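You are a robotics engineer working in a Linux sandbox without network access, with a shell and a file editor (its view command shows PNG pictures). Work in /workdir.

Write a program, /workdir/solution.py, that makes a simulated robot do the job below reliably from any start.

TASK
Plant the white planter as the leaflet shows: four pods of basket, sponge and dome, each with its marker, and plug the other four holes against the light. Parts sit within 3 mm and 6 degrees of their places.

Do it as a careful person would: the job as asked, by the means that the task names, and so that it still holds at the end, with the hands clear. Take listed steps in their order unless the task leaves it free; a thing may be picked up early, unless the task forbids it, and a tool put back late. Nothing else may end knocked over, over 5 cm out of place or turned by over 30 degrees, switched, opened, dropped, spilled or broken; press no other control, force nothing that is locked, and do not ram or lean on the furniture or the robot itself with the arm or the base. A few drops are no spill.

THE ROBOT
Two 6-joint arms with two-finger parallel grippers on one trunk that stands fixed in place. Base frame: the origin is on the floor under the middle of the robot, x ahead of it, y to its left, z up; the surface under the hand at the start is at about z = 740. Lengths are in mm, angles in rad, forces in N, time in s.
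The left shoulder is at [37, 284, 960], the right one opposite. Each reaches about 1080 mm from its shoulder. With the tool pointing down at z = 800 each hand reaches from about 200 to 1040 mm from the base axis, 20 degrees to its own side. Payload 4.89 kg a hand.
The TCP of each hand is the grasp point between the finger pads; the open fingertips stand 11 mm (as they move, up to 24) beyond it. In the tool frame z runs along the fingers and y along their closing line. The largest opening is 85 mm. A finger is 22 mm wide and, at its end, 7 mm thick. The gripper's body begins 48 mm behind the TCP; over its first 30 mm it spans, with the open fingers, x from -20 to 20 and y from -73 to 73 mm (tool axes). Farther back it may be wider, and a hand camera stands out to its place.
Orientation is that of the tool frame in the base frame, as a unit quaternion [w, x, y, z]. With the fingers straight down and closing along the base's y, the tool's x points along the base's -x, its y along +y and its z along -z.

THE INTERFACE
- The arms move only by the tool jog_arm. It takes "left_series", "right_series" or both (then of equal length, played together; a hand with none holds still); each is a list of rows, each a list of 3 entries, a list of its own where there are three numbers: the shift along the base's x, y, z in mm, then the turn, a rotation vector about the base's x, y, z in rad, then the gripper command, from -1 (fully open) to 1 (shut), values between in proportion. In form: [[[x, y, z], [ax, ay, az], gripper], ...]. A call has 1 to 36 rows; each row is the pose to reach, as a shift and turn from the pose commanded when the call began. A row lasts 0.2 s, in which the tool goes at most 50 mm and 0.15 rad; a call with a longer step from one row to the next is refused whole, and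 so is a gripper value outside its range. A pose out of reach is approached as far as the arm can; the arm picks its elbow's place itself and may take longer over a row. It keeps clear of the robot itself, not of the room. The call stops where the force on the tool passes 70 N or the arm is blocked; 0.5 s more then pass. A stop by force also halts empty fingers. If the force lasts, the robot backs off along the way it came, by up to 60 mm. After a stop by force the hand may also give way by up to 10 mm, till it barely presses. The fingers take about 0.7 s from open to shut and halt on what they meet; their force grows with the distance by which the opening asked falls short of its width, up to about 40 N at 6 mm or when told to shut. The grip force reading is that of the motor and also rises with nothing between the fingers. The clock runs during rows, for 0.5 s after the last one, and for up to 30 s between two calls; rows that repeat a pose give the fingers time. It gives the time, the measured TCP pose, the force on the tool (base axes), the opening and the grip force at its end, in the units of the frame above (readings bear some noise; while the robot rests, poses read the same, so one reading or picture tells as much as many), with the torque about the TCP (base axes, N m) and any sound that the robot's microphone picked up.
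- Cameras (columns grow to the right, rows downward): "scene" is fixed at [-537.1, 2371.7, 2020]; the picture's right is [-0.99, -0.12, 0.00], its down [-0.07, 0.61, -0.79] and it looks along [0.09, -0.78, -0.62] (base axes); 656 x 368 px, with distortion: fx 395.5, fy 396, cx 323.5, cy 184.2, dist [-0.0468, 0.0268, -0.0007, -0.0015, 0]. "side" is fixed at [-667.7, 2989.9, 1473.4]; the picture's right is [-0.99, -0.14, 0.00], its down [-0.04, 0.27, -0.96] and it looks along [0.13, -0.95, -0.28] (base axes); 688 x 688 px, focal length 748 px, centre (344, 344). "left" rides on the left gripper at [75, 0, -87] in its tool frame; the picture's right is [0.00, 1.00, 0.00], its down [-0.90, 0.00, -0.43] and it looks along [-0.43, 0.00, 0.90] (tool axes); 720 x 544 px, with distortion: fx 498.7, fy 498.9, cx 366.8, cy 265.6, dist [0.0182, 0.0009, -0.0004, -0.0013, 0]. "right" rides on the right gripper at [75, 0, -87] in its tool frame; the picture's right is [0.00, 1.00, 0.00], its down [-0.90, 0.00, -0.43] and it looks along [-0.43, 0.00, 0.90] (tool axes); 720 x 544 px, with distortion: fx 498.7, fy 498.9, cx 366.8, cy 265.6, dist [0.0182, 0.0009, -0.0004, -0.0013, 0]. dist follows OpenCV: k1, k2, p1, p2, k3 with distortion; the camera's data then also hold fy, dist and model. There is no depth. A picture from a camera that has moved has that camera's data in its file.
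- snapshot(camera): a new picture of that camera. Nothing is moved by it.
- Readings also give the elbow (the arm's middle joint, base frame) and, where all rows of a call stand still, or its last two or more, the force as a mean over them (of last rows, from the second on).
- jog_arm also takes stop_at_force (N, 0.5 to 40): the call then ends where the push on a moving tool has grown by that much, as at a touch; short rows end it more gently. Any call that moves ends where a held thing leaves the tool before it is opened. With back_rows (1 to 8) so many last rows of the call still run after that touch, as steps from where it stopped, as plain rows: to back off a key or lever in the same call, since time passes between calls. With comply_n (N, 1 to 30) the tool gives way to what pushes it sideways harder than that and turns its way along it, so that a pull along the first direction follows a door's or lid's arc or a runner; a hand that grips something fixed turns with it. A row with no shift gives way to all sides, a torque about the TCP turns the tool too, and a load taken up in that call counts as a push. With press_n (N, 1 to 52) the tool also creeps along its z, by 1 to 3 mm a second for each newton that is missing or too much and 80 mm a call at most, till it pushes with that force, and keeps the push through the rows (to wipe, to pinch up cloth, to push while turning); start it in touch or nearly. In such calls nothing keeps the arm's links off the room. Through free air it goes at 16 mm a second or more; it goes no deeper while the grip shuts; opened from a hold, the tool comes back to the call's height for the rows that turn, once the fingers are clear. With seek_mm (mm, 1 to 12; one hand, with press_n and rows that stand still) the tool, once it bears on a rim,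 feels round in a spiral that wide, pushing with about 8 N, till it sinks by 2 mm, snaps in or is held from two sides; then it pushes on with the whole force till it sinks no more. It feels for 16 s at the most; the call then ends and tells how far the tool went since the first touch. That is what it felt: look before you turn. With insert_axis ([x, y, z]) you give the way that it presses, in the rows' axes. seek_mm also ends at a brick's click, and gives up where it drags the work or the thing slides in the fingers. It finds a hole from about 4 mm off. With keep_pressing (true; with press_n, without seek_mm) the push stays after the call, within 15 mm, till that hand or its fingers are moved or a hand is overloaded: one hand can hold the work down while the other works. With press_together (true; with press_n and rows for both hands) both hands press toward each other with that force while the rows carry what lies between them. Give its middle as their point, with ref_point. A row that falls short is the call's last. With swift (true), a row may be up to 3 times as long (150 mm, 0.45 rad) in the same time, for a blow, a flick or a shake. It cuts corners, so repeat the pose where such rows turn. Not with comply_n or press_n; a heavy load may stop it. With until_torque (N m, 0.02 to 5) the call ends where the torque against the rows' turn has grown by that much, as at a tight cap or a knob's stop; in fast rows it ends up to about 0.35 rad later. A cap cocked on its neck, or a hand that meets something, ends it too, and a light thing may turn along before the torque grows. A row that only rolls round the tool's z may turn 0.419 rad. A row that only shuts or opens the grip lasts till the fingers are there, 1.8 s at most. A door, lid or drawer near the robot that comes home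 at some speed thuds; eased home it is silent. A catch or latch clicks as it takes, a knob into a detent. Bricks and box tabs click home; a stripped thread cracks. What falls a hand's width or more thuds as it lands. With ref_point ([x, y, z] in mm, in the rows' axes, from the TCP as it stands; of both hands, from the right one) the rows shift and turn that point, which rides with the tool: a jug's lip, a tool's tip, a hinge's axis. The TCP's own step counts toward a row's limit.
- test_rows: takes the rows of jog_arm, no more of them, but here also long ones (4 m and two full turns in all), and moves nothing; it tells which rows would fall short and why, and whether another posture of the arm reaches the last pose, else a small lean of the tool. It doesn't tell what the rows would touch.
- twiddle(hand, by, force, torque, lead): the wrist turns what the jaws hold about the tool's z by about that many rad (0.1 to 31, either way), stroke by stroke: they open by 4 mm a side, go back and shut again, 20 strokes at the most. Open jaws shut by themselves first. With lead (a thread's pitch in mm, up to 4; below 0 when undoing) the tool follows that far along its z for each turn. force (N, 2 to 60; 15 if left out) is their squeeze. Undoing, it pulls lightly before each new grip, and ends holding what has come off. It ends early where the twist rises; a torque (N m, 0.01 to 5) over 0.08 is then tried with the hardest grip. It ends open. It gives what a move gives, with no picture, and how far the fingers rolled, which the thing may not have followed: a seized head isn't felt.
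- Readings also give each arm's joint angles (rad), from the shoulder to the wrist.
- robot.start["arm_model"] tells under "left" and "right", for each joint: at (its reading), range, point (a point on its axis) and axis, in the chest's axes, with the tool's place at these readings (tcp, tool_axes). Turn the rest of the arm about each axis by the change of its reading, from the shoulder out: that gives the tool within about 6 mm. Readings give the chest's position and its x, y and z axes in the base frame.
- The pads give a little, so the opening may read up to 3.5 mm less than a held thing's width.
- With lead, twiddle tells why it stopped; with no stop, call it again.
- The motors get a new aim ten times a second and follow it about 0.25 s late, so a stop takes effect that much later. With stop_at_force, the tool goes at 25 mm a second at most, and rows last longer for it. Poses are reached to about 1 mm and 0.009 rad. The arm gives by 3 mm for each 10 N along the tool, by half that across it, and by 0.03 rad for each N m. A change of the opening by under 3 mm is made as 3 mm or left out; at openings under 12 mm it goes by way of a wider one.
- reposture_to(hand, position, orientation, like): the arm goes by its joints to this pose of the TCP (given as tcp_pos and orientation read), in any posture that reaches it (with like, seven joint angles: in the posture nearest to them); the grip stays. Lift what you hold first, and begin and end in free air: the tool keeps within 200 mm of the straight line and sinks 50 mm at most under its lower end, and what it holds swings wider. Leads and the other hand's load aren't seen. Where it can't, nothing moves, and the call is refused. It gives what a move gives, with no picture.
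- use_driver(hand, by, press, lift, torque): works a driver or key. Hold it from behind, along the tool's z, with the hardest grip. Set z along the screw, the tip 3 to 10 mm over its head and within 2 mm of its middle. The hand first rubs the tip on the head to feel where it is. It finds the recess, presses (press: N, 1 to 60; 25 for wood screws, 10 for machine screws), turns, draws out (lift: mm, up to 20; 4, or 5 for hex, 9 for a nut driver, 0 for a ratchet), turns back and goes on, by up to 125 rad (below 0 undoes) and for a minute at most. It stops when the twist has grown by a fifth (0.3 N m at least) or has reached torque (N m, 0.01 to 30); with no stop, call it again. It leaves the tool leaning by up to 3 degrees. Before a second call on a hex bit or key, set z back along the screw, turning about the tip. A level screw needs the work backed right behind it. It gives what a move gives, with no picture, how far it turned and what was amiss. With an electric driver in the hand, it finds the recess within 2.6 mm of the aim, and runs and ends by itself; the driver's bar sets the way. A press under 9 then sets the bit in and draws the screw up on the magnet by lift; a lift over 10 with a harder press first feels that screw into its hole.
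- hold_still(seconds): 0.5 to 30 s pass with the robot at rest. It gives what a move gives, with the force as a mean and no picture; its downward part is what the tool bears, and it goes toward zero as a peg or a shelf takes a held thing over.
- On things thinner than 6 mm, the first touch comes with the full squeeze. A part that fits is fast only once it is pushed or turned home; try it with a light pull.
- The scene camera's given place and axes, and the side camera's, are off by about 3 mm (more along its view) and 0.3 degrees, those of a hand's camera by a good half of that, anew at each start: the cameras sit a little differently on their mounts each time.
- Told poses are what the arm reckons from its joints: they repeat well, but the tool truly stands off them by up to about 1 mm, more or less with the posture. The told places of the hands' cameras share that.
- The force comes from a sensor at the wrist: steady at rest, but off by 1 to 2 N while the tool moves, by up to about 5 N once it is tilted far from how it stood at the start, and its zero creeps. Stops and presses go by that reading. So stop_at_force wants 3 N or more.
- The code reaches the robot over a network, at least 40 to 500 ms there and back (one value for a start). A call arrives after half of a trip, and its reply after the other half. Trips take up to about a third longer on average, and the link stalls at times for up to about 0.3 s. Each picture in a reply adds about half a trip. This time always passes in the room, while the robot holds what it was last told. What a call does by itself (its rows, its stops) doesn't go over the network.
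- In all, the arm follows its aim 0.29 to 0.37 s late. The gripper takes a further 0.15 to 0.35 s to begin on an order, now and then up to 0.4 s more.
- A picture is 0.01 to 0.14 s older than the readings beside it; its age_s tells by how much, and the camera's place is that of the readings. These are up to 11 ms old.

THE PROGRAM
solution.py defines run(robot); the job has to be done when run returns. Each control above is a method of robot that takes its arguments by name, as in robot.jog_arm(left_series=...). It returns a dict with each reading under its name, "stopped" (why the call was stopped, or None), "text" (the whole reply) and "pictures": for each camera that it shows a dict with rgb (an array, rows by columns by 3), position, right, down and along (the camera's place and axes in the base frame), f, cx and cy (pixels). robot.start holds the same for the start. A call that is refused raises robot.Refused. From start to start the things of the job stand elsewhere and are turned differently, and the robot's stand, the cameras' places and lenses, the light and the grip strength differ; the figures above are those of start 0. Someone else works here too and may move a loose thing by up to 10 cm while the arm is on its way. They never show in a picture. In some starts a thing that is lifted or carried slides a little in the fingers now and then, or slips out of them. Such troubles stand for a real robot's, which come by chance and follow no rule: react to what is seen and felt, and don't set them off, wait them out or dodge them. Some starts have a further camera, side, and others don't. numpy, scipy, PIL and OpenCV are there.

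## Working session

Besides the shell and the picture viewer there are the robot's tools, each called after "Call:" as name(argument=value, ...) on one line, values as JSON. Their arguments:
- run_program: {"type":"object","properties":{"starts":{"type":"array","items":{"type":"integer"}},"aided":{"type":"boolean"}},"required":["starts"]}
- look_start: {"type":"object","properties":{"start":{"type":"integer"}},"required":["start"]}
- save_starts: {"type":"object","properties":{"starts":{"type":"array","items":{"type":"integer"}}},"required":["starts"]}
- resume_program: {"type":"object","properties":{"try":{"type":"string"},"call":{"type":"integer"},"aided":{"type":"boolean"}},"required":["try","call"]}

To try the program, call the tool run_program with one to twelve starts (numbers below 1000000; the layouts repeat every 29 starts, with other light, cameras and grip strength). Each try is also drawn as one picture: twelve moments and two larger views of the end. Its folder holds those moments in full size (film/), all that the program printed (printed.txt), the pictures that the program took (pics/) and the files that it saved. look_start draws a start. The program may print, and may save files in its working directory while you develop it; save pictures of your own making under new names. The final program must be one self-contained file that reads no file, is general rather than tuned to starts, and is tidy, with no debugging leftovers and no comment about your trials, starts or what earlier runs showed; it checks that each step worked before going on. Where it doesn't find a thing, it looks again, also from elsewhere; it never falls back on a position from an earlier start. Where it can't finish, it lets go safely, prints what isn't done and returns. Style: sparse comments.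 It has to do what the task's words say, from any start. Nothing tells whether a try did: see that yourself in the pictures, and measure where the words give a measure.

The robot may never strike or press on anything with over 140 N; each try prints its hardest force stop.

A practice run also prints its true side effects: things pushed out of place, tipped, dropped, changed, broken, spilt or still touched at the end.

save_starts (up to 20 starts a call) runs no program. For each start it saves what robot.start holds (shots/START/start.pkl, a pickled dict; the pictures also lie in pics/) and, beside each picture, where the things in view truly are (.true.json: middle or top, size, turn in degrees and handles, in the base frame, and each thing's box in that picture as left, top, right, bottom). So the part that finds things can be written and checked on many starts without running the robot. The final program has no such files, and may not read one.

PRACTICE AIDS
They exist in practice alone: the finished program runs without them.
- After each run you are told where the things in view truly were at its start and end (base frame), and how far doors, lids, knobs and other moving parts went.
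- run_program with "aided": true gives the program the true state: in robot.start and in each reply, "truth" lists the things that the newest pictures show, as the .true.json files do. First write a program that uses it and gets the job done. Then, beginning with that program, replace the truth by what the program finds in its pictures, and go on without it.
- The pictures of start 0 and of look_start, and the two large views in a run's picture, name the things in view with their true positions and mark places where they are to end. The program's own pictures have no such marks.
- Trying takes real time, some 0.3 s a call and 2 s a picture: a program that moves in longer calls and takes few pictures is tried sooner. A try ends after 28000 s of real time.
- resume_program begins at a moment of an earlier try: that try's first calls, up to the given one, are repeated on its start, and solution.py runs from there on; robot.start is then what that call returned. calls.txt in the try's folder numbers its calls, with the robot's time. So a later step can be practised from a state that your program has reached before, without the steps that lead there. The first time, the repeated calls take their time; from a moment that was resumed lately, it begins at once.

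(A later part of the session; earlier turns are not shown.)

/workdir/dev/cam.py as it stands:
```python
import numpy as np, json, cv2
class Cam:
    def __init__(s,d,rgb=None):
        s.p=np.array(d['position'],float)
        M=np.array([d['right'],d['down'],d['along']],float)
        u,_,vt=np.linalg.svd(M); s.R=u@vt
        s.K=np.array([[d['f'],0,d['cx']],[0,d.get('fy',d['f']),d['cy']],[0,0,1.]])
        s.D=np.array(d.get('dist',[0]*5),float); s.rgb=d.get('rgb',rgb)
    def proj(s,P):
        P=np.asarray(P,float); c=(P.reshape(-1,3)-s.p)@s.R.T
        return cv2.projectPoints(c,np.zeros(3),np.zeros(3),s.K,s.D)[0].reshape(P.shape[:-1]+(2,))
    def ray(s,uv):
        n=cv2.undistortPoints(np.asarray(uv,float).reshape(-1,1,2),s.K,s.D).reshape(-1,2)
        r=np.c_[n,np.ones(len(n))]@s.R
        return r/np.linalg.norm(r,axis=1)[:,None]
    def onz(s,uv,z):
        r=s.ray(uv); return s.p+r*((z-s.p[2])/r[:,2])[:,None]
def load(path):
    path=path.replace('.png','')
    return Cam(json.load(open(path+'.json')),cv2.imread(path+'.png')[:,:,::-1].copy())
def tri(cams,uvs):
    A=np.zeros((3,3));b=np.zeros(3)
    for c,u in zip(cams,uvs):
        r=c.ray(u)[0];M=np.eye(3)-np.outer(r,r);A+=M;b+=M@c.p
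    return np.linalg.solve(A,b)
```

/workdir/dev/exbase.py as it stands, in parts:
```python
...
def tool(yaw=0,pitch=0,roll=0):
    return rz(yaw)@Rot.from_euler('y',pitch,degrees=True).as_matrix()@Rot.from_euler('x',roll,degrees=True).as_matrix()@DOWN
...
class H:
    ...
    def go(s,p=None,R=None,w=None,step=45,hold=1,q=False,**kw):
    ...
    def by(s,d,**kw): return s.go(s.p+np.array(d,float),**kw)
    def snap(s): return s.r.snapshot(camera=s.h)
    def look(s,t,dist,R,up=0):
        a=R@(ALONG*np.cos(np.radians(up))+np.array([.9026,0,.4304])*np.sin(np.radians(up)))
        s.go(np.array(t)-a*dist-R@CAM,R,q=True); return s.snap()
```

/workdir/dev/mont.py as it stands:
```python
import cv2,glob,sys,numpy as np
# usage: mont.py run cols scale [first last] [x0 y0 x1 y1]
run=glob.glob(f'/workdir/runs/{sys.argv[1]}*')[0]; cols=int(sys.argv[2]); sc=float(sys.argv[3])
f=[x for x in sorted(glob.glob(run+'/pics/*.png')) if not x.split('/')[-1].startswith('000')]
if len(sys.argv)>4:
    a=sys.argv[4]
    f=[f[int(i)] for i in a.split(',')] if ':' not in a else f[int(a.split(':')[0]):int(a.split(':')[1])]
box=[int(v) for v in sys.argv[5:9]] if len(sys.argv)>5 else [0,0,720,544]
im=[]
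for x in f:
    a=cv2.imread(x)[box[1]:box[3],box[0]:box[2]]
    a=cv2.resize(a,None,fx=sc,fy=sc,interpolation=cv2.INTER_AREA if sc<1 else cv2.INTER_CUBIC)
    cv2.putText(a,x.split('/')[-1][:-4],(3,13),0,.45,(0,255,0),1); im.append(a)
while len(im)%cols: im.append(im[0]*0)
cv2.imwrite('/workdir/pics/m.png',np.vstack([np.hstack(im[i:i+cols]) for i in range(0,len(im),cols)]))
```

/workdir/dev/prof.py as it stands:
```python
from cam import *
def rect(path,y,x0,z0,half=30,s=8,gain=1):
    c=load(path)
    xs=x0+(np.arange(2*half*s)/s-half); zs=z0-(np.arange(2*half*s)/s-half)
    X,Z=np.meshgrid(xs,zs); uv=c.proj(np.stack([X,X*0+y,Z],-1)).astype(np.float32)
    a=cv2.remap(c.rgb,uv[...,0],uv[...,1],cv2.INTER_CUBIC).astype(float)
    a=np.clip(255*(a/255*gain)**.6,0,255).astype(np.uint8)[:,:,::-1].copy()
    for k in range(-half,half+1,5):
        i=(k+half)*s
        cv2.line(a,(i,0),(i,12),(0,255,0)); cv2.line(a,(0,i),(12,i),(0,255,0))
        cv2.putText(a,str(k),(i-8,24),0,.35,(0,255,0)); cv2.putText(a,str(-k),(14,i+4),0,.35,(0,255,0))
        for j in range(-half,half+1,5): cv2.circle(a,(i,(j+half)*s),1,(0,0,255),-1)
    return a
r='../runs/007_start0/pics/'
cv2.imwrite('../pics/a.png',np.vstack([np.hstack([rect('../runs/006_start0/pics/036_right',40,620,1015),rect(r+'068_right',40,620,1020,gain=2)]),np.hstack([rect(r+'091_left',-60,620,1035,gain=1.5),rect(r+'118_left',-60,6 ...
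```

View /workdir/pics/a.png

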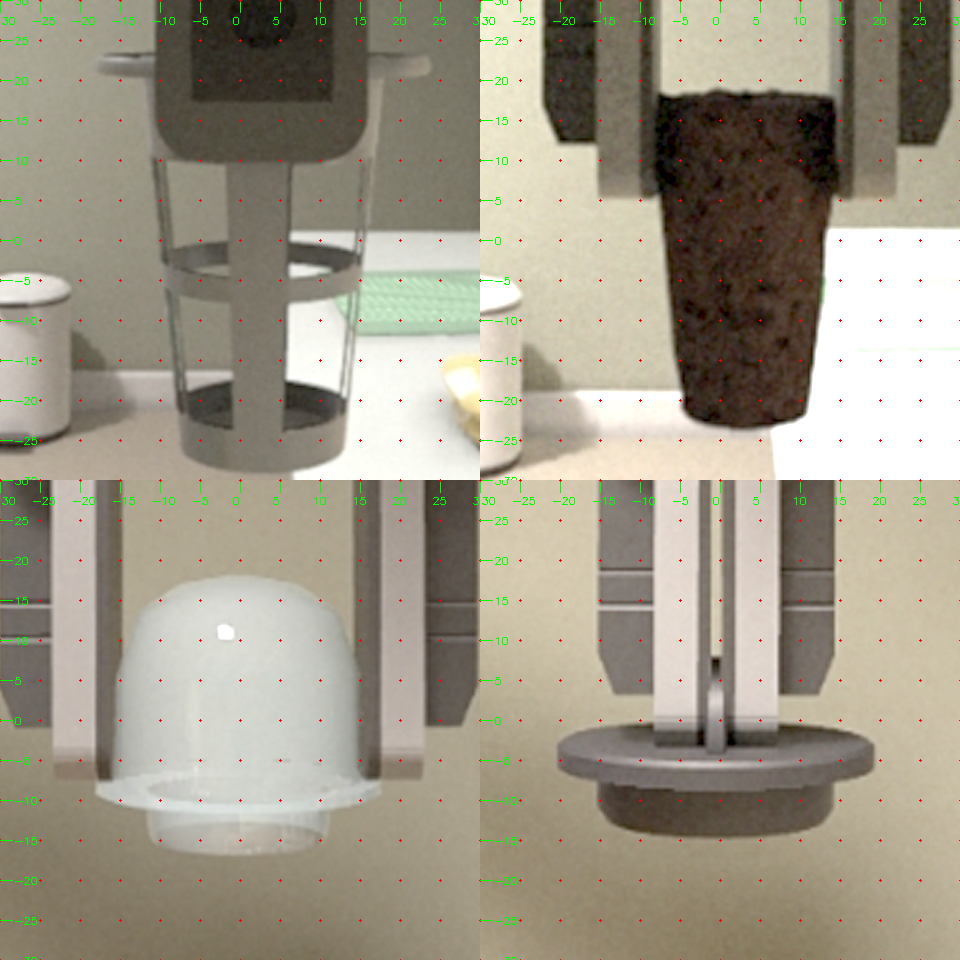

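```bash
cd /workdir
cat > dev/e.py <<'E'
def run(robot):
    L=H(robot,'left'); R=H(robot,'right')
    R.go([602,-252,900],tool(0),w=56); R.go([602,-252,785],hold=2)
    for w in (36,35,34,33,32,31,30,29,28,27):
        o=R.go(w=w,hold=5)
        if o['stopped']: print(o['text']); R.go(hold=3)
        R.go(w=42,hold=3,q=True)
    R.snap()
    R.by([0,0,150])
    R.go([551,-384,1000],tool(90),w=25); R.go([551,-384,840],hold=2); R.go(w=0,hold=4)
    for i in range(4): R.by([0,0,8],step=2)
    R.by([0,0,130]); R.snap()
    R.go([620,-60,1050],tool(90)); L.go([620,300,1050]); L.look([620,-60,1000],210,tool(-90,-64.5),10)
    R.go(R=tool(0)); L.snap()
E
cat dev/exbase.py dev/e.py > solution.py
```

```text
(no output)
```

Call:
run_program(starts=[0])

```text
start 0: the program ran to its end; ended at 83 s after 41 calls; force stops 0; side effects: pl dome broken; pl label is still touched; picture: runs/008_start0/film.png
truly, at the start (base frame, mm): white planter middle [622.0, -27.0, 787.0], turned -92.0 degrees; pod basket middle [514.0, 239.0, 773.0], turned -110.0 degrees; sown peat sponge middle [517.0, 385.0, 750.0], turned 177.0 degrees; pod dome middle [495.0, -172.0, 756.0], turned 31.0 degrees; hole plug middle [529.0, -290.0, 759.0], turned 65.0 degrees; basil marker middle [551.0, -384.0, 794.0], turned -90.0 degrees; pod basket middle [632.0, 217.0, 773.0], turned -109.0 degrees; sown peat sponge middle [690.0, 382.0, 750.0], turned -22.0 degrees; pod dome middle [602.0, -252.0, 765.0], turned 154.0 degrees; hole plug middle [623.0, -317.0, 759.0], turned -65.0 degrees; dill marker middle [623.0, -384.0, 794.0], turned -90.0 degrees; pod basket middle [702.0, 213.0, 773.0], turned -102.0 degrees; sown peat sponge middle [695.0, 326.0, 768.0], turned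 -90.0 degrees; pod dome middle [695.0, -244.0, 765.0], turned -90.0 degrees; hole plug middle [695.0, -317.0, 759.0], turned -40.0 degrees; thyme marker middle [695.0, -384.0, 794.0], turned -90.0 degrees
truly, at the end (base frame, mm): white planter middle [622.0, -27.0, 787.0], turned -92.0 degrees; pod basket middle [514.0, 239.0, 773.0], turned -110.0 degrees; sown peat sponge middle [517.0, 385.0, 750.0], turned 177.0 degrees; pod dome middle [495.0, -172.0, 756.0], turned 31.0 degrees; hole plug middle [529.0, -290.0, 759.0], turned 65.0 degrees; basil marker middle [619.0, -60.0, 1004.0], turned -180.0 degrees; pod basket middle [632.0, 217.0, 773.0], turned -109.0 degrees; sown peat sponge middle [690.0, 382.0, 750.0], turned -22.0 degrees; pod dome middle [602.0, -252.0, 765.0], turned 154.0 degrees; hole plug middle [623.0, -317.0, 759.0], turned -65.0 degrees; dill marker middle [623.0, -384.0, 794.0], turned -90.0 degrees; pod basket middle [702.0, 213.0, 773.0], turned -102.0 degrees; sown peat sponge middle [695.0, 326.0, 768.0], turned -90.0 degrees; pod dome middle [695.0, -244.0, 765.0], turned -90.0 degrees; hole plug middle [695.0, -317.0, 759.0], turned -40.0 degrees; thyme marker middle [695.0, -384.0, 794.0], turned -90.0 degrees
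.0, 0.0, 0.0], [0.0, 1.0, 0.0], [0.0, 0.0, 1.0]]
heard: crack
stopped in row 6 (right hand): the held thing left the tool; the commanded pose is now the measured one
r [ 601.5 -251.9  784.6] [ 602.  -251.8  785.1] w 29.1 0.0 F [-0.1, -0.6, -0.5]  []
r [ 601.5 -251.9  784.6] [ 602.  -251.8  785.1] w 28.8 1.4 F [-0.2, -0.8, -0.3]  []
r [ 601.5 -251.9  784.6] [ 602.  -251.8  784.3] w 30.0 1.5 F [0.5, -0.4, -0.6] stopped in row 6 (right hand): the held thing left the tool; the commanded pose is now the measured one []
time: 47.5
left_tcp_pos: [521.0, 206.9, 1113.4]
left_orientation: [0.0, 0.0, 1.0, 0.0]
left_force: [0.1, 0.2, 0.1]
left_mean force: [-0.04, 0.22, 0.01]
left_torque: [-0.03, 0.01, 0.01]
left_grip_width: 85.2
left_gripper_force: 0.0
left_joint angles: [0.166, -0.003, 0.0, 1.649, 1.648, 1.571, 0.166]
left_elbow: [57.8, 413.0, 1384.9]
right_tcp_pos: [602.0, -251.8, 784.3]
right_orientation: [0.0, 0.001, 1.0, 0.0]
right_force: [0.5, -0.4, -0.6]
right_mean force: [0.73, -0.24, -0.29]
right_torque: [0.05, 0.06, 0.0]
right_grip_width: 30.0
right_gripper_force: 1.5
right_joint angles: [0.063, 0.506, 0.0, 1.96, 2.466, 1.571, 0.063]
right_elbow: [264.9, -400.0, 1332.0]
right joints allow a turn about the tool's z of: [2.967, -2.967]
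chest position: [-0.1, 0.2, 960.0]
chest axes: [[1.0, 0.0, 0.0], [0.0, 1.0, 0.0], [0.0, 0.0, 1.0]]
stopped in row 6 (right hand): the held thing left the tool; the commanded pose is now the measured one
r [ 602.  -251.8  784.3] [ 602.  -251.8  784.3] w 27.3 0.1 F [0.8, -0.4, -0.3]  []
r [ 602.  -251.8  934.3] [ 602.  -252.1  934.5] w 42.3 0.1 F [0.3, -0.3, -1.3]  []
r [ 551. -384. 1000.] [ 550.5 -384.6 1000.1] w 25.2 0.1 F [0.7, -0.8, -1.3]  []
r [ 551. -384.  840.] [ 550.8 -384.1  839.7] w 25.2 0.0 F [0.3, -0.5, -0.9]  []
r [ 551. -384.  840.] [ 550.7 -384.1  839.7] w 2.7 34.2 F [0.5, -0.4, -0.9]  []
r [ 551. -384.  848.] [ 550.6 -383.9  847.9] w 2.7 34.8 F [0.0, 0.0, -1.0]  []
r [ 551. -384.  856.] [ 550.4 -383.8  855.2] w 2.7 34.6 F [0.3, -0.3, -0.9]  []
r [ 551. -384.  864.] [ 551.2 -383.8  864.2] w 2.7 34.5 F [0.4, -0.4, -0.6]  []
r [ 551. -384.  872.] [ 551.1 -384.1  871.5] w 2.7 33.9 F [0.5, 0.6, -1.1]  []
r [ 551. -384. 1002.] [ 551.3 -384.  1001.9] w 2.7 34.9 F [0.4, -0.5, -1.7]  []
r [ 620.  -60. 1050.] [ 619.6  -60.3 1050. ] w 2.7 34.4 F [-0.2, -0.2, -1.0]  []
l [ 620.  300. 1050.] [ 619.9  299.7 1049.8] w 85.2 0.0 F [-0.4, -0.4, 0.1]  []
r [ 620.  -60. 1050.] [ 619.8  -60.  1050. ] w 2.7 35.0 F [0.2, -0.5, -0.9]  []
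```

```bash
cd /workdir; grep -E "^r \[|heard" runs/008_start0/printed.txt | head -22| cut -c1-130; ls runs/008_start0/pics/*.png | tail -4; cd dev; sed -i '/^r=/,$d' prof.py; python3 -c "
from prof import *
import glob
f=sorted(glob.glob('../runs/008_start0/pics/*left.png'))
cv2.imwrite('../pics/a.png',np.hstack([rect(f[1],-60,620,1000,45,6,1.3),rect(f[2],-60,620,1000,45,6,1.3)]))"
```

```text
r [ 602. -252.  900.] [ 601.9 -251.8  899.6] w 56.4 0.0 F [0.1, -0.7, 0.0]  []
r [ 602. -252.  785.] [ 602.4 -252.1  784.9] w 56.4 0.1 F [0.3, -0.5, -0.3]  []
r [ 602. -252.  785.] [ 602.3 -252.   785. ] w 36.3 0.1 F [0.3, -0.7, -0.3]  []
r [ 602. -252.  785.] [ 602.3 -252.   785. ] w 35.1 0.0 F [0.3, -0.7, -0.6]  []
r [ 602. -252.  785.] [ 602.3 -252.   785. ] w 34.5 0.0 F [0.1, -0.7, -0.6]  []
r [ 602. -252.  785.] [ 602.3 -252.   785. ] w 33.3 0.0 F [0.4, -0.8, -0.6]  []
r [ 602. -252.  785.] [ 602.3 -252.   785. ] w 32.7 0.8 F [0.2, -0.6, -0.4]  []
r [ 602. -252.  785.] [ 602.3 -252.   785.1] w 32.1 4.0 F [0.1, -0.6, -0.3]  []
r [ 602. -252.  785.] [ 602.3 -252.   785.3] w 31.5 6.0 F [0.3, -0.7, 0.2]  []
r [ 602. -252.  785.] [ 601.5 -251.9  784.6] w 29.1 0.0 F [0.2, -0.2, -0.1] stopped in row 6 (right hand): the held thing left the
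heard: crack
r [ 601.5 -251.9  784.6] [ 602.  -251.8  785.1] w 29.1 0.0 F [-0.1, -0.6, -0.5]  []
r [ 601.5 -251.9  784.6] [ 602.  -251.8  785.1] w 28.8 1.4 F [-0.2, -0.8, -0.3]  []
r [ 601.5 -251.9  784.6] [ 602.  -251.8  784.3] w 30.0 1.5 F [0.5, -0.4, -0.6] stopped in row 6 (right hand): the held thing left 
r [ 602.  -251.8  784.3] [ 602.  -251.8  784.3] w 27.3 0.1 F [0.8, -0.4, -0.3]  []
r [ 602.  -251.8  934.3] [ 602.  -252.1  934.5] w 42.3 0.1 F [0.3, -0.3, -1.3]  []
r [ 551. -384. 1000.] [ 550.5 -384.6 1000.1] w 25.2 0.1 F [0.7, -0.8, -1.3]  []
r [ 551. -384.  840.] [ 550.8 -384.1  839.7] w 25.2 0.0 F [0.3, -0.5, -0.9]  []
r [ 551. -384.  840.] [ 550.7 -384.1  839.7] w 2.7 34.2 F [0.5, -0.4, -0.9]  []
r [ 551. -384.  848.] [ 550.6 -383.9  847.9] w 2.7 34.8 F [0.0, 0.0, -1.0]  []
r [ 551. -384.  856.] [ 550.4 -383.8  855.2] w 2.7 34.6 F [0.3, -0.3, -0.9]  []
r [ 551. -384.  864.] [ 551.2 -383.8  864.2] w 2.7 34.5 F [0.4, -0.4, -0.6]  []
runs/008_start0/pics/033_right.png
runs/008_start0/pics/046_right.png
runs/008_start0/pics/051_left.png
runs/008_start0/pics/054_left.png
```

View /workdir/pics/a.png

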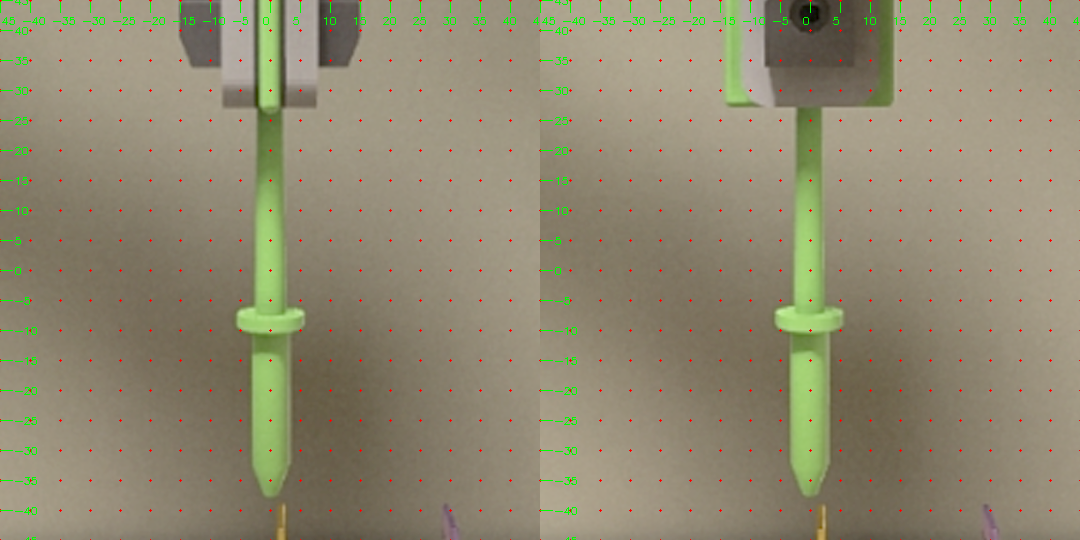

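```bash
cd /workdir
python3 -c "
import cv2,numpy as np
im=[]
for s in range(29):
    a=cv2.resize(cv2.imread(f'shots/{s}/pics/000_right.png'),None,fx=.36,fy=.36,interpolation=cv2.INTER_AREA)
    cv2.putText(a,str(s),(3,15),0,.5,(0,255,0),1); im.append(a)
im.append(im[0]*0)
cv2.imwrite('pics/a.png',np.vstack([np.hstack(im[i:i+6]) for i in range(0,30,6)]))
im=[]
for s in range(29):
    a=cv2.imread(f'shots/{s}/pics/000_scene.png');a=cv2.resize(a,(260,146),interpolation=cv2.INTER_AREA)
    cv2.putText(a,str(s),(3,15),0,.5,(0,255,0),1); im.append(a)
im.append(im[0]*0)
cv2.imwrite('pics/b.png',np.vstack([np.hstack(im[i:i+6]) for i in range(0,30,6)]))
"
```

```text
(no output)
```

View /workdir/pics/a.png

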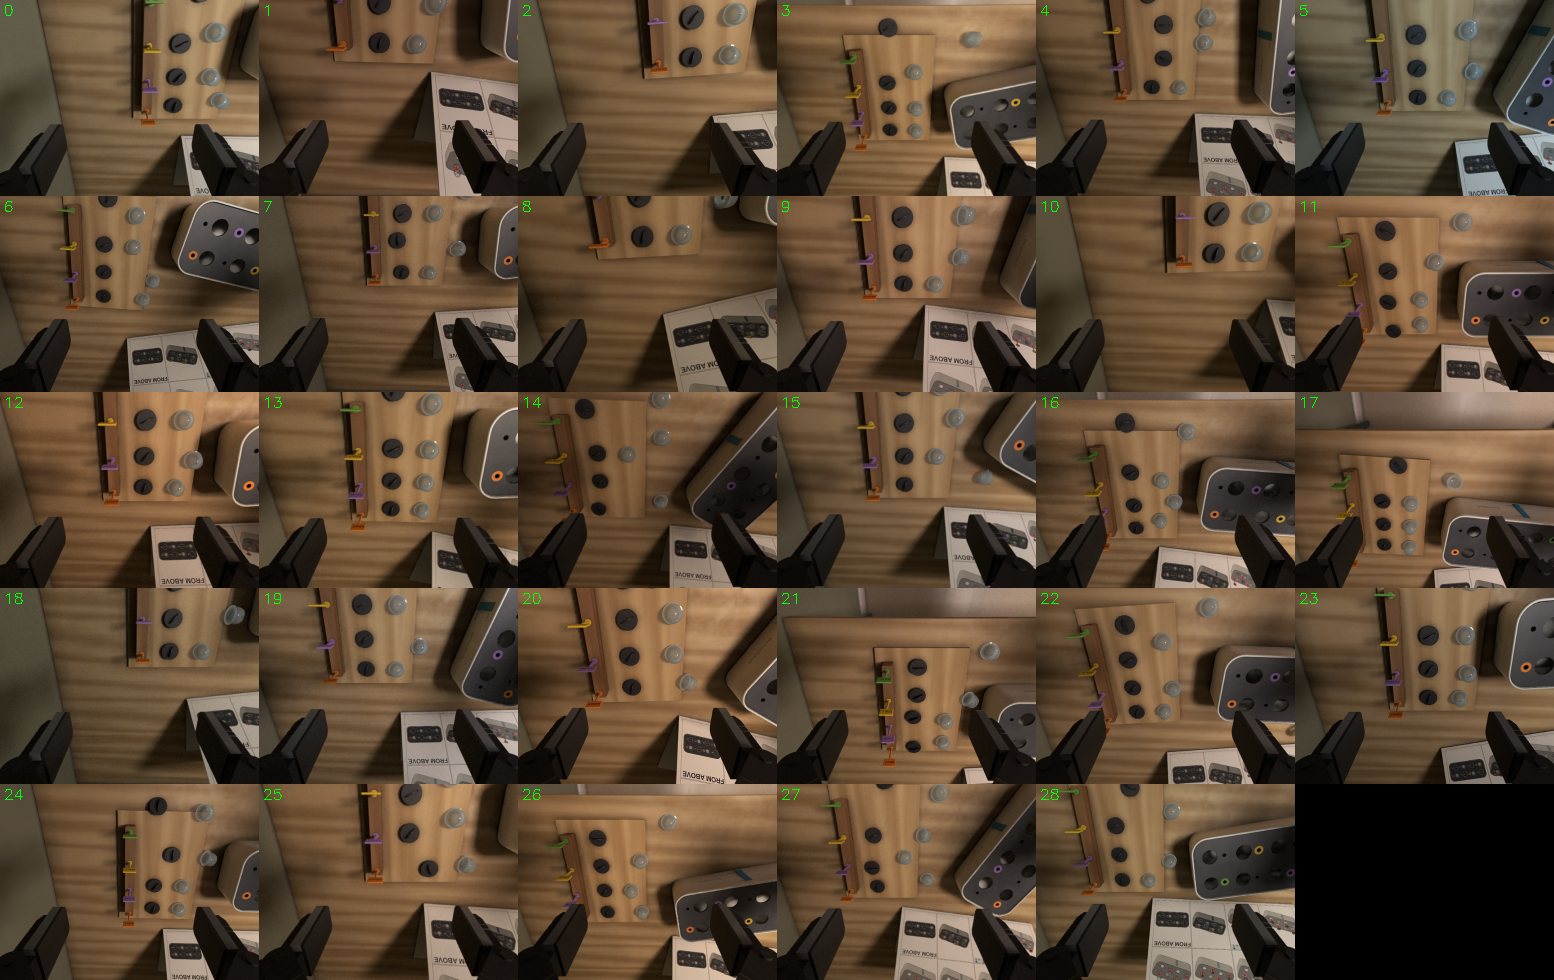

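View /workdir/pics/b.png

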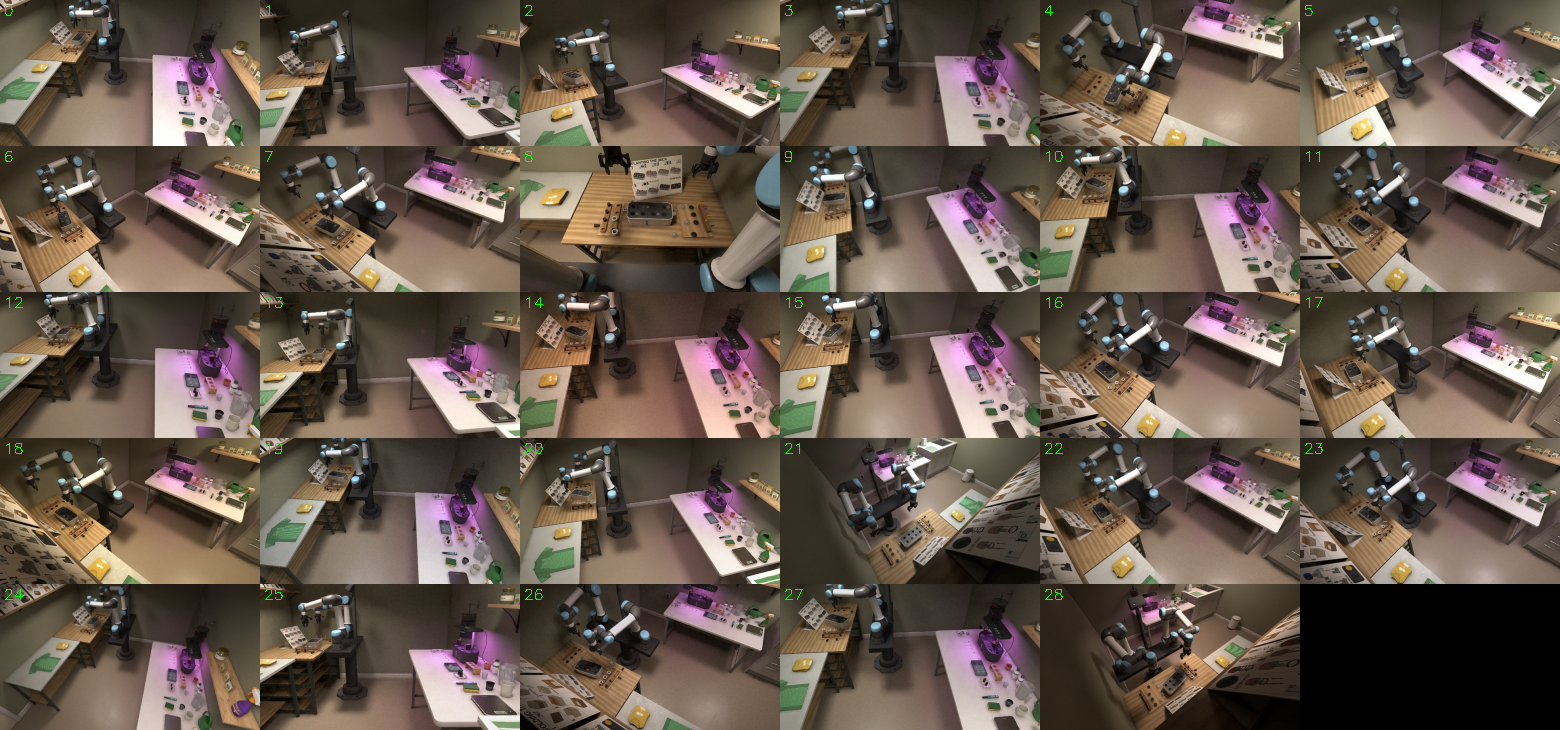

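```bash
cd /workdir; mkdir -p src; cat > src/a_base.py <<'E'
"""Plants the white planter as its leaflet shows: baskets, sponges, domes, plugs, markers."""
from collections import namedtuple

import cv2
import numpy as np
from scipy import ndimage
from scipy.spatial.transform import Rotation

X, Y, Z = np.eye(3)
TABLE = 740.0


def unit(v):
    v = np.asarray(v, float)
    return v / np.maximum(np.linalg.norm(v, axis=-1, keepdims=True), 1e-9)


def norm(v):
    return float(np.linalg.norm(v))


def turn(axis, degrees):
    return Rotation.from_rotvec(unit(axis) * np.radians(degrees)).as_matrix()


def heading(degrees):
    return np.array([np.cos(np.radians(degrees)), np.sin(np.radians(degrees)), 0.0])


def leaning(azimuth, tilt):
    """The direction that leans by tilt from straight up, toward azimuth."""
    return heading(azimuth) * np.sin(np.radians(tilt)) + Z * np.cos(np.radians(tilt))


def angle(a, b):
    return float(np.degrees(np.arccos(np.clip(unit(a) @ unit(b), -1, 1))))


def across(axis):
    """Two unit vectors square to axis and to each other."""
    u = unit(np.cross(Y if abs(axis[1]) < 0.9 else X, axis))
    return u, np.cross(axis, u)


def tool_axes(z, y):
    z = unit(z)
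    y = unit(y - z * (y @ z))
    return np.column_stack([np.cross(y, z), y, z])


def upright_tool(yaw=0.0):
    return tool_axes(-Z, heading(yaw + 90))


def circle(n):
    t = np.arange(n) * 2 * np.pi / n
    return np.column_stack([np.cos(t), np.sin(t), np.zeros(n)])


E
cat > src/b_arm.py <<'E'
# ---------------------------------------------------------------- arms

Posture = namedtuple("Posture", "reach twist side bend wrist shoulder elbow")


def finger_reach(opening):
    """How far the fingertips stand beyond the TCP."""
    return float(np.sqrt(57.15 ** 2 - (opening / 2 - 4.9) ** 2) - 32.3)


class Blocked(Exception):
    """A move through what should be free air fell short."""


class Arm:
    UPPER, FORE, OFFSET, WRIST, HAND = 425.0, 392.0, 134.0, 100.0, 242.0
    MAX_TWIST = 165.0

    def __init__(self, robot, name):
        self.robot, self.name = robot, name
        self.sign = 1 if name == "left" else -1
        start = robot.start
        self.base = np.add(start["chest position"], start["arm_model"][name]["point"][0])
        self.read(start)
        self.p, self.R, self.asked = self.at, self.axes, 85.0
        picture = start["pictures"][name]
        self.camera_at = self.axes.T @ (picture["position"] - self.at)
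        self.camera_axes = np.array([picture[k] for k in ("right", "down", "along")]) @ self.axes
        self.mount_error = np.zeros(6)

    def read(self, reply):
        w, x, y, z = reply[self.name + "_orientation"]
        self.at = np.array(reply[self.name + "_tcp_pos"], float)
        self.axes = Rotation.from_quat([x, y, z, w]).as_matrix()
        self.opening = reply[self.name + "_grip_width"]
        self.squeeze = reply[self.name + "_gripper_force"]
        self.force = np.array(reply[self.name + "_force"], float)

    def wrist_axes(self, p, z):
        wrist = p - self.HAND * z
        d = wrist - self.base
        swing = np.arcsin(np.clip(self.sign * self.OFFSET / np.hypot(d[0], d[1]), -1, 1))
        side = heading(np.degrees(np.arctan2(d[1], d[0]) + swing) + 90)
        return wrist, side, unit(np.cross(z, side))

    def posture(self, p, R):
        """Where the links lie with the tool at this pose, elbow up."""
        z = R[:, 2]
        wrist, side, bend = self.wrist_axes(p, z)
        twist = np.degrees(np.arctan2(R[:, 0] @ np.cross(z, bend), -R[:, 0] @ bend))
        span = wrist - self.WRIST * bend + self.sign * self.OFFSET * side - self.base
        reach = norm(span)
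        along = min((self.UPPER ** 2 - self.FORE ** 2 + reach ** 2) / (2 * reach), self.UPPER)
        rise = np.sqrt(self.UPPER ** 2 - along ** 2)
        elbow = self.base + span / reach * along + np.cross(span / reach, side) * rise
        return Posture(reach, twist, side, bend, wrist, self.base, elbow)

    def reaches(self, p, R):
        posture = self.posture(p, R)
        return (240 < posture.reach < 795 and abs(posture.twist) < self.MAX_TWIST
                and abs(posture.side @ R[:, 2]) < 0.94)

    def way(self, p0, R0, p1, R1, step=45.0):
        """Poses along a straight line, the wrist turning the way that its joints allow."""
        twist0, twist1 = self.posture(p0, R0).twist, self.posture(p1, R1).twist
        sweep = angle(R0[:, 2], R1[:, 2])
        same = norm(R1 - R0) < 0.05
        n = int(max(norm(p1 - p0) / step, 0 if same else (abs(twist1 - twist0) + sweep) / 7.5)) + 1
        while True:
            poses = []
            for t in np.arange(1, n + 1) / n:
                p = p0 + t * (p1 - p0)
                z = unit((1 - t) * R0[:, 2] + t * R1[:, 2])
                bend = turn(-z, twist0 + t * (twist1 - twist0)) @ self.wrist_axes(p, z)[2]
                poses.append((p, R1 if same else tool_axes(z, np.cross(bend, z))))
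            turns = np.array([R0] + [R for _, R in poses])
            if np.linalg.norm(np.diff(turns, axis=0), axis=(1, 2)).max() < 0.135 * np.sqrt(2):
                return poses
            n += max(1, n // 5)

    def play(self, poses, settle=1, **options):
        """Runs through these poses; gives the reason if the robot stopped before their end."""
        poses = list(poses) + [poses[-1]] * settle
        grip = float(np.clip(1 - self.asked / 42.5, -1, 1))
        while poses:
            rows = []
            for p, R in poses[:36]:
                rotation = Rotation.from_matrix(R @ self.R.T).as_rotvec()
                if norm(rotation) > 2.0:
                    break
                rows.append([(p - self.p).tolist(), rotation.tolist(), grip])
            reply = self.robot.jog_arm(**{self.name + "_series": rows}, **options)
            self.read(reply)
            self.heard = reply["text"].partition("heard:")[2].partition("\n")[0]
            self.p, self.R = poses[len(rows) - 1]
            poses = poses[len(rows):]
            off = norm(self.at - self.p) > 6 or norm(self.axes - self.R) > 0.06
            if reply["stopped"] or (off and not poses):
                self.p, self.R = self.at, self.axes
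                return reply["stopped"] or "fell short"
        self.p = (self.p + self.at) / 2
        self.R = Rotation.from_matrix(np.array([self.R, self.axes])).mean().as_matrix()
        return None

    def through(self, *goals, step=45.0, **options):
        poses, (p0, R0) = [], (self.p, self.R)
        for p1, R1 in goals:
            poses += self.way(p0, R0, p1, R1, step)
            p0, R0 = p1, R1
        return self.play(poses, **options)

    def viewpoint(self, target, toward_camera, distance, yaw=0.0, above=0.0):
        """The tool pose that has the target so many degrees above the picture's middle."""
        sight = -unit(toward_camera)
        right = unit(heading(yaw + 90) - sight * (sight @ heading(yaw + 90)))
        along = turn(right, -above) @ sight
        R = np.column_stack([right, np.cross(along, right), along]) @ self.camera_axes
        R = tool_axes(R[:, 2], R[:, 1])
        return target - sight * distance - R @ self.camera_at, R


E
cat > dev/e.py <<'E'
import pickle,time
def run(robot):
    L,R=Arm(robot,'left'),Arm(robot,'right')
    T=robot.start['truth']; T=T['things'] if isinstance(T,dict) else T
    g=lambda n:[np.array(t['centre']) for t in T if t['name']==n][0]
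    th=g('thyme marker'); pl=g('white planter'); pl[2]=832
    log=[]
    def shot(a,tag,p,Rm):
        po=a.posture(p,Rm)
        w1=po.wrist-100*po.bend+a.sign*127*po.side
        if not a.reaches(p,Rm) or w1[1]<th[1]-135: print('skip',tag,round(po.reach),w1.round()); return
        s=a.through((p,Rm))
        if s: print(tag,s)
        pic=robot.snapshot(camera=a.name)['pictures'][a.name]
        log.append(dict(tag=tag,arm=a.name,at=a.at,axes=a.axes,opening=a.opening,pos=pic['position']))
    for a,y in((R,-280),(L,230)):
        shot(a,'over0',*a.viewpoint(np.array([520,y,740.]),leaning(180,5),600,0,8))
        shot(a,'over1',*a.viewpoint(np.array([780,y,740.]),leaning(180,22),640,0,8))
        c=np.array([th[0]-50,th[1]+(110 if a is R else 650),760])
        for az,t in((180,25),(110,22),(0,8),(250,22 if a is L else 12)):
            shot(a,'side',*a.viewpoint(c,leaning(az,t),440))
        for yaw,t,d in((-80,20,330),(0,0,280),(80,20,330)):
            if a is R: a.through((np.array([600,-300,1100.]),upright_tool())) if yaw==-80 and 0 else None
            if yaw==-80:
                o=L if a is R else R
                o.through((np.array([450,380*o.sign,1150.]),upright_tool()))
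            shot(a,'cal',*a.viewpoint(pl,leaning(yaw+180,t),d,yaw,10))
        a.through((np.array([450,380*a.sign,1150.]),upright_tool()))
    pickle.dump(log,open('log.pkl','wb'))
E
cat src/a_base.py src/b_arm.py dev/e.py > solution.py; cat > dev/t.py <<'E'
import pickle,sys
sys.path.insert(0,'/workdir')
from solution import *
class Rb: pass
for s in (0,1,5):
  r=Rb(); r.start=pickle.load(open(f'/workdir/shots/{s}/start.pkl','rb'))
  for n in('left','right'):
    a=Arm(r,n); po=a.posture(a.p,a.R); print(po.elbow.round(),r.start[n+'_elbow'],np.radians(po.twist),r.start[n+'_joint angles'][-1],a.camera_at.round(1),a.camera_axes.round(3).tolist())
p,R=a.viewpoint(np.array([600,0,740.]),Z,300,80,10);print(p,R.round(2),a.posture(p,R).twist); w=a.way(a.p,a.R,p,R);print(len(w),norm(w[-1][1]-R))
print([finger_reach(w) for w in (0,25,42,60,85)])
E
python3 dev/t.py
```

```text
[  59.  420. 1385.] [57.8, 413.0, 1384.9] 0.16635986615084147 0.166 [ 75.1   0.4 -87.5] [[-0.0, 1.0, 0.0], [-0.903, -0.0, -0.43], [-0.43, -0.0, 0.903]]
[ 136. -438. 1378.] [138.1, -431.0, 1378.0] 0.23218642958928445 -0.232 [ 74.4  -1.  -88.2] [[0.0, 1.0, 0.001], [-0.903, 0.0, -0.43], [-0.43, -0.0, 0.903]]
[ 176.  404. 1368.] [175.2, 396.9, 1367.9] 0.1374839560706818 0.136 [ 75.3  -0.1 -87.6] [[0.0, 1.0, 0.0], [-0.903, 0.0, -0.429], [-0.429, 0.0, 0.903]]
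[ 150. -424. 1375.] [150.0, -416.9, 1375.1] 0.049953827368331156 -0.051 [ 75.7   0.5 -88. ] [[0.001, 1.0, 0.0], [-0.903, 0.001, -0.429], [-0.429, 0.0, 0.903]]
[  90.  413. 1384.] [87.9, 406.0, 1384.1] 0.24066627578043703 0.239 [ 75.    0.3 -87.4] [[-0.0, 1.0, 0.001], [-0.903, 0.0, -0.431], [-0.431, -0.001, 0.902]]
[ 165. -422. 1372.] [165.0, -415.0, 1372.0] 0.01942536591983697 -0.019 [ 74.6  -1.1 -88. ] [[-0.0, 1.0, 0.001], [-0.903, 0.001, -0.43], [-0.43, -0.001, 0.903]]
[607.25774816  47.8548463  935.27255003] [[-0.17 -0.98 -0.05]
 [-0.95  0.17 -0.26]
 [ 0.27  0.   -0.96]] 45.37510220823956
12 1.998145482810877e-16
[24.6395512802832, 24.34240902362822, 22.535321645815117, 19.043086194735118, 10.7390810775509]
```

Call:
run_program(starts=[100,101], aided=true)

```text
start 100: the program ran to its end; ended at 69 s after 40 calls; force stops 0; side effects: none; picture: runs/009_start100/film.png
truly, at the start (base frame, mm): white planter middle [463.0, -11.0, 787.0], turned -88.0 degrees; pod basket middle [305.0, 233.0, 752.0], turned -64.0 degrees; sown peat sponge middle [361.0, 310.0, 768.0], turned 93.0 degrees; pod dome middle [389.0, -245.0, 765.0], turned 135.0 degrees; hole plug middle [364.0, -313.0, 759.0], turned -25.0 degrees; pod basket middle [473.0, 251.0, 773.0], turned -90.0 degrees; sown peat sponge middle [473.0, 326.0, 768.0], turned -90.0 degrees; pod dome middle [473.0, -241.0, 765.0], turned -92.0 degrees; hole plug middle [470.0, -314.0, 759.0], turned -67.0 degrees; dill marker middle [468.0, -381.0, 794.0], turned -92.0 degrees; pod basket middle [548.0, 218.0, 773.0], turned 89.0 degrees; sown peat sponge middle [585.0, 384.0, 750.0], turned 166.0 degrees; pod dome middle [544.0, -244.0, 765.0], turned -92.0 degrees; hole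 plug middle [542.0, -317.0, 759.0], turned -42.0 degrees; thyme marker middle [540.0, -384.0, 794.0], turned -92.0 degrees; pod basket middle [638.0, 160.0, 764.0], turned 65.0 degrees
truly, at the end (base frame, mm): white planter middle [463.0, -11.0, 787.0], turned -88.0 degrees; pod basket middle [305.0, 233.0, 752.0], turned -64.0 degrees; sown peat sponge middle [361.0, 310.0, 768.0], turned 93.0 degrees; pod dome middle [389.0, -245.0, 765.0], turned 135.0 degrees; hole plug middle [364.0, -313.0, 759.0], turned -25.0 degrees; basil marker middle [396.0, -379.0, 794.0], turned -92.0 degrees; pod basket middle [473.0, 251.0, 773.0], turned -90.0 degrees; sown peat sponge middle [473.0, 326.0, 768.0], turned -90.0 degrees; pod dome middle [473.0, -241.0, 765.0], turned -92.0 degrees; hole plug middle [470.0, -314.0, 759.0], turned -67.0 degrees; dill marker middle [468.0, -381.0, 794.0], turned -92.0 degrees; pod basket middle [548.0, 218.0, 773.0], turned 89.0 degrees; sown peat sponge middle [585.0, 384.0, 750.0], turned 166.0 degrees; pod dome middle [544.0, -244.0, 765.0], turned -92.0 degrees; hole plug middle [542.0, -317.0, 759.0], turned -42.0 degrees; thyme marker middle [540.0, -384.0, 794.0], turned -92.0 degrees

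start 101: the program ran to its end; ended at 86 s after 40 calls; force stops 0; side effects: none; picture: runs/009_start101/film.png
truly, at the start (base frame, mm): white planter middle [557.0, -22.0, 787.0], turned -33.0 degrees; pod basket middle [451.0, 201.0, 773.0], turned -90.0 degrees; sown peat sponge middle [420.0, 280.0, 768.0], turned -93.0 degrees; pod dome middle [421.0, -226.0, 756.0], turned 33.0 degrees; pod basket middle [523.0, 201.0, 773.0], turned -90.0 degrees; sown peat sponge middle [523.0, 276.0, 768.0], turned -90.0 degrees; pod dome middle [539.0, -300.0, 765.0], turned -91.0 degrees; hole plug middle [538.0, -373.0, 759.0], turned -66.0 degrees; dill marker middle [536.0, -440.0, 794.0], turned -91.0 degrees; pod basket middle [595.0, 201.0, 773.0], turned -90.0 degrees; sown peat sponge middle [612.0, 331.0, 750.0], turned -10.0 degrees; pod dome middle [503.0, -222.0, 756.0], turned 78.0 degrees; hole plug middle [610.0, -375.0, 759.0], turned -41.0 degrees; thyme marker middle [608.0, -442.0, 794.0], turned -91.0 degrees; pod basket middle [667.0, 201.0, 773.0], turned -90.0 degrees; sown peat sponge middle [667.0, 276.0, 768.0], turned -90.0 degrees
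truly, at the end (base frame, mm): white planter middle [557.0, -22.0, 787.0], turned -33.0 degrees; pod basket middle [451.0, 201.0, 773.0], turned -90.0 degrees; sown peat sponge middle [420.0, 280.0, 768.0], turned -93.0 degrees; pod dome middle [421.0, -226.0, 756.0], turned 33.0 degrees; hole plug middle [442.0, -387.0, 759.0], turned 81.0 degrees; basil marker middle [464.0, -438.0, 794.0], turned -91.0 degrees; pod basket middle [523.0, 201.0, 773.0], turned -90.0 degrees; sown peat sponge middle [523.0, 276.0, 768.0], turned -90.0 degrees; pod dome middle [539.0, -300.0, 765.0], turned -91.0 degrees; hole plug middle [538.0, -373.0, 759.0], turned -66.0 degrees; dill marker middle [536.0, -440.0, 794.0], turned -91.0 degrees; pod basket middle [595.0, 201.0, 773.0], turned -90.0 degrees; sown peat sponge middle [612.0, 331.0, 750.0], turned -10.0 degrees; pod dome middle [503.0, -222.0, 756.0], turned 78.0 degrees; hole plug middle [610.0, -375.0, 759.0], turned -41.0 degrees; thyme marker middle [608.0, -442.0, 794.0], turned -91.0 degrees
```

```bash
cd /workdir; ls -d runs/*; python3 dev/mont.py 009 6 0.36
```

```text
runs/002_start1
runs/004_start0
runs/005_start0
runs/006_start0
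runs/007_start0
runs/008_start0
runs/009_start100
runs/009_start101
```

```bash
cd /workdir; cat runs/009_start10*/printed.txt; python3 dev/mont.py 009_start101 6 0.36
```

```text
(no output)
```

View /workdir/pics/m.png

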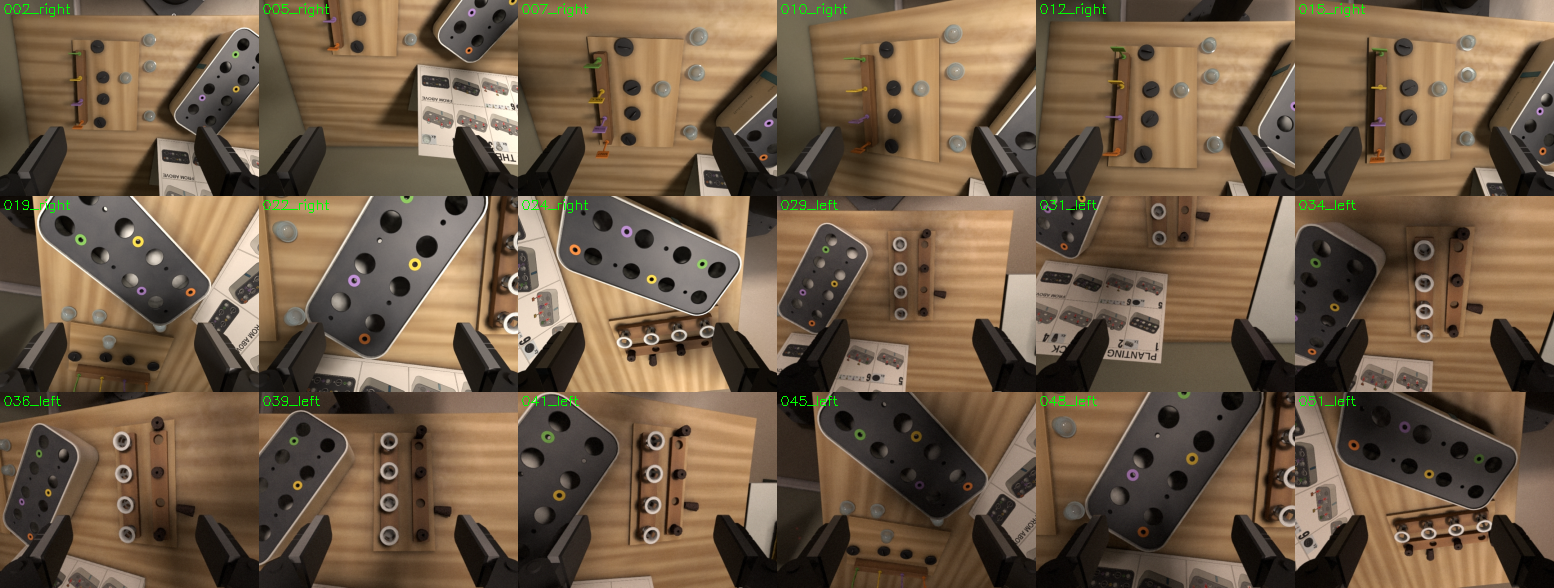

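```bash
cd /workdir; python3 - <<'E'
s=open('dev/e.py').read()
s=s.replace("pic=robot.snapshot(camera=a.name)['pictures'][a.name]","o=robot.snapshot(camera=a.name); pic=o['pictures'][a.name]")
s=s.replace("pos=pic['position'])","pos=pic['position'],truth=o.get('truth'))")
open('dev/e.py','w').write(s)
E
cp dev/e.py dev/e_survey.py; cat src/a_base.py src/b_arm.py dev/e.py > solution.py
```

```text
(no output)
```

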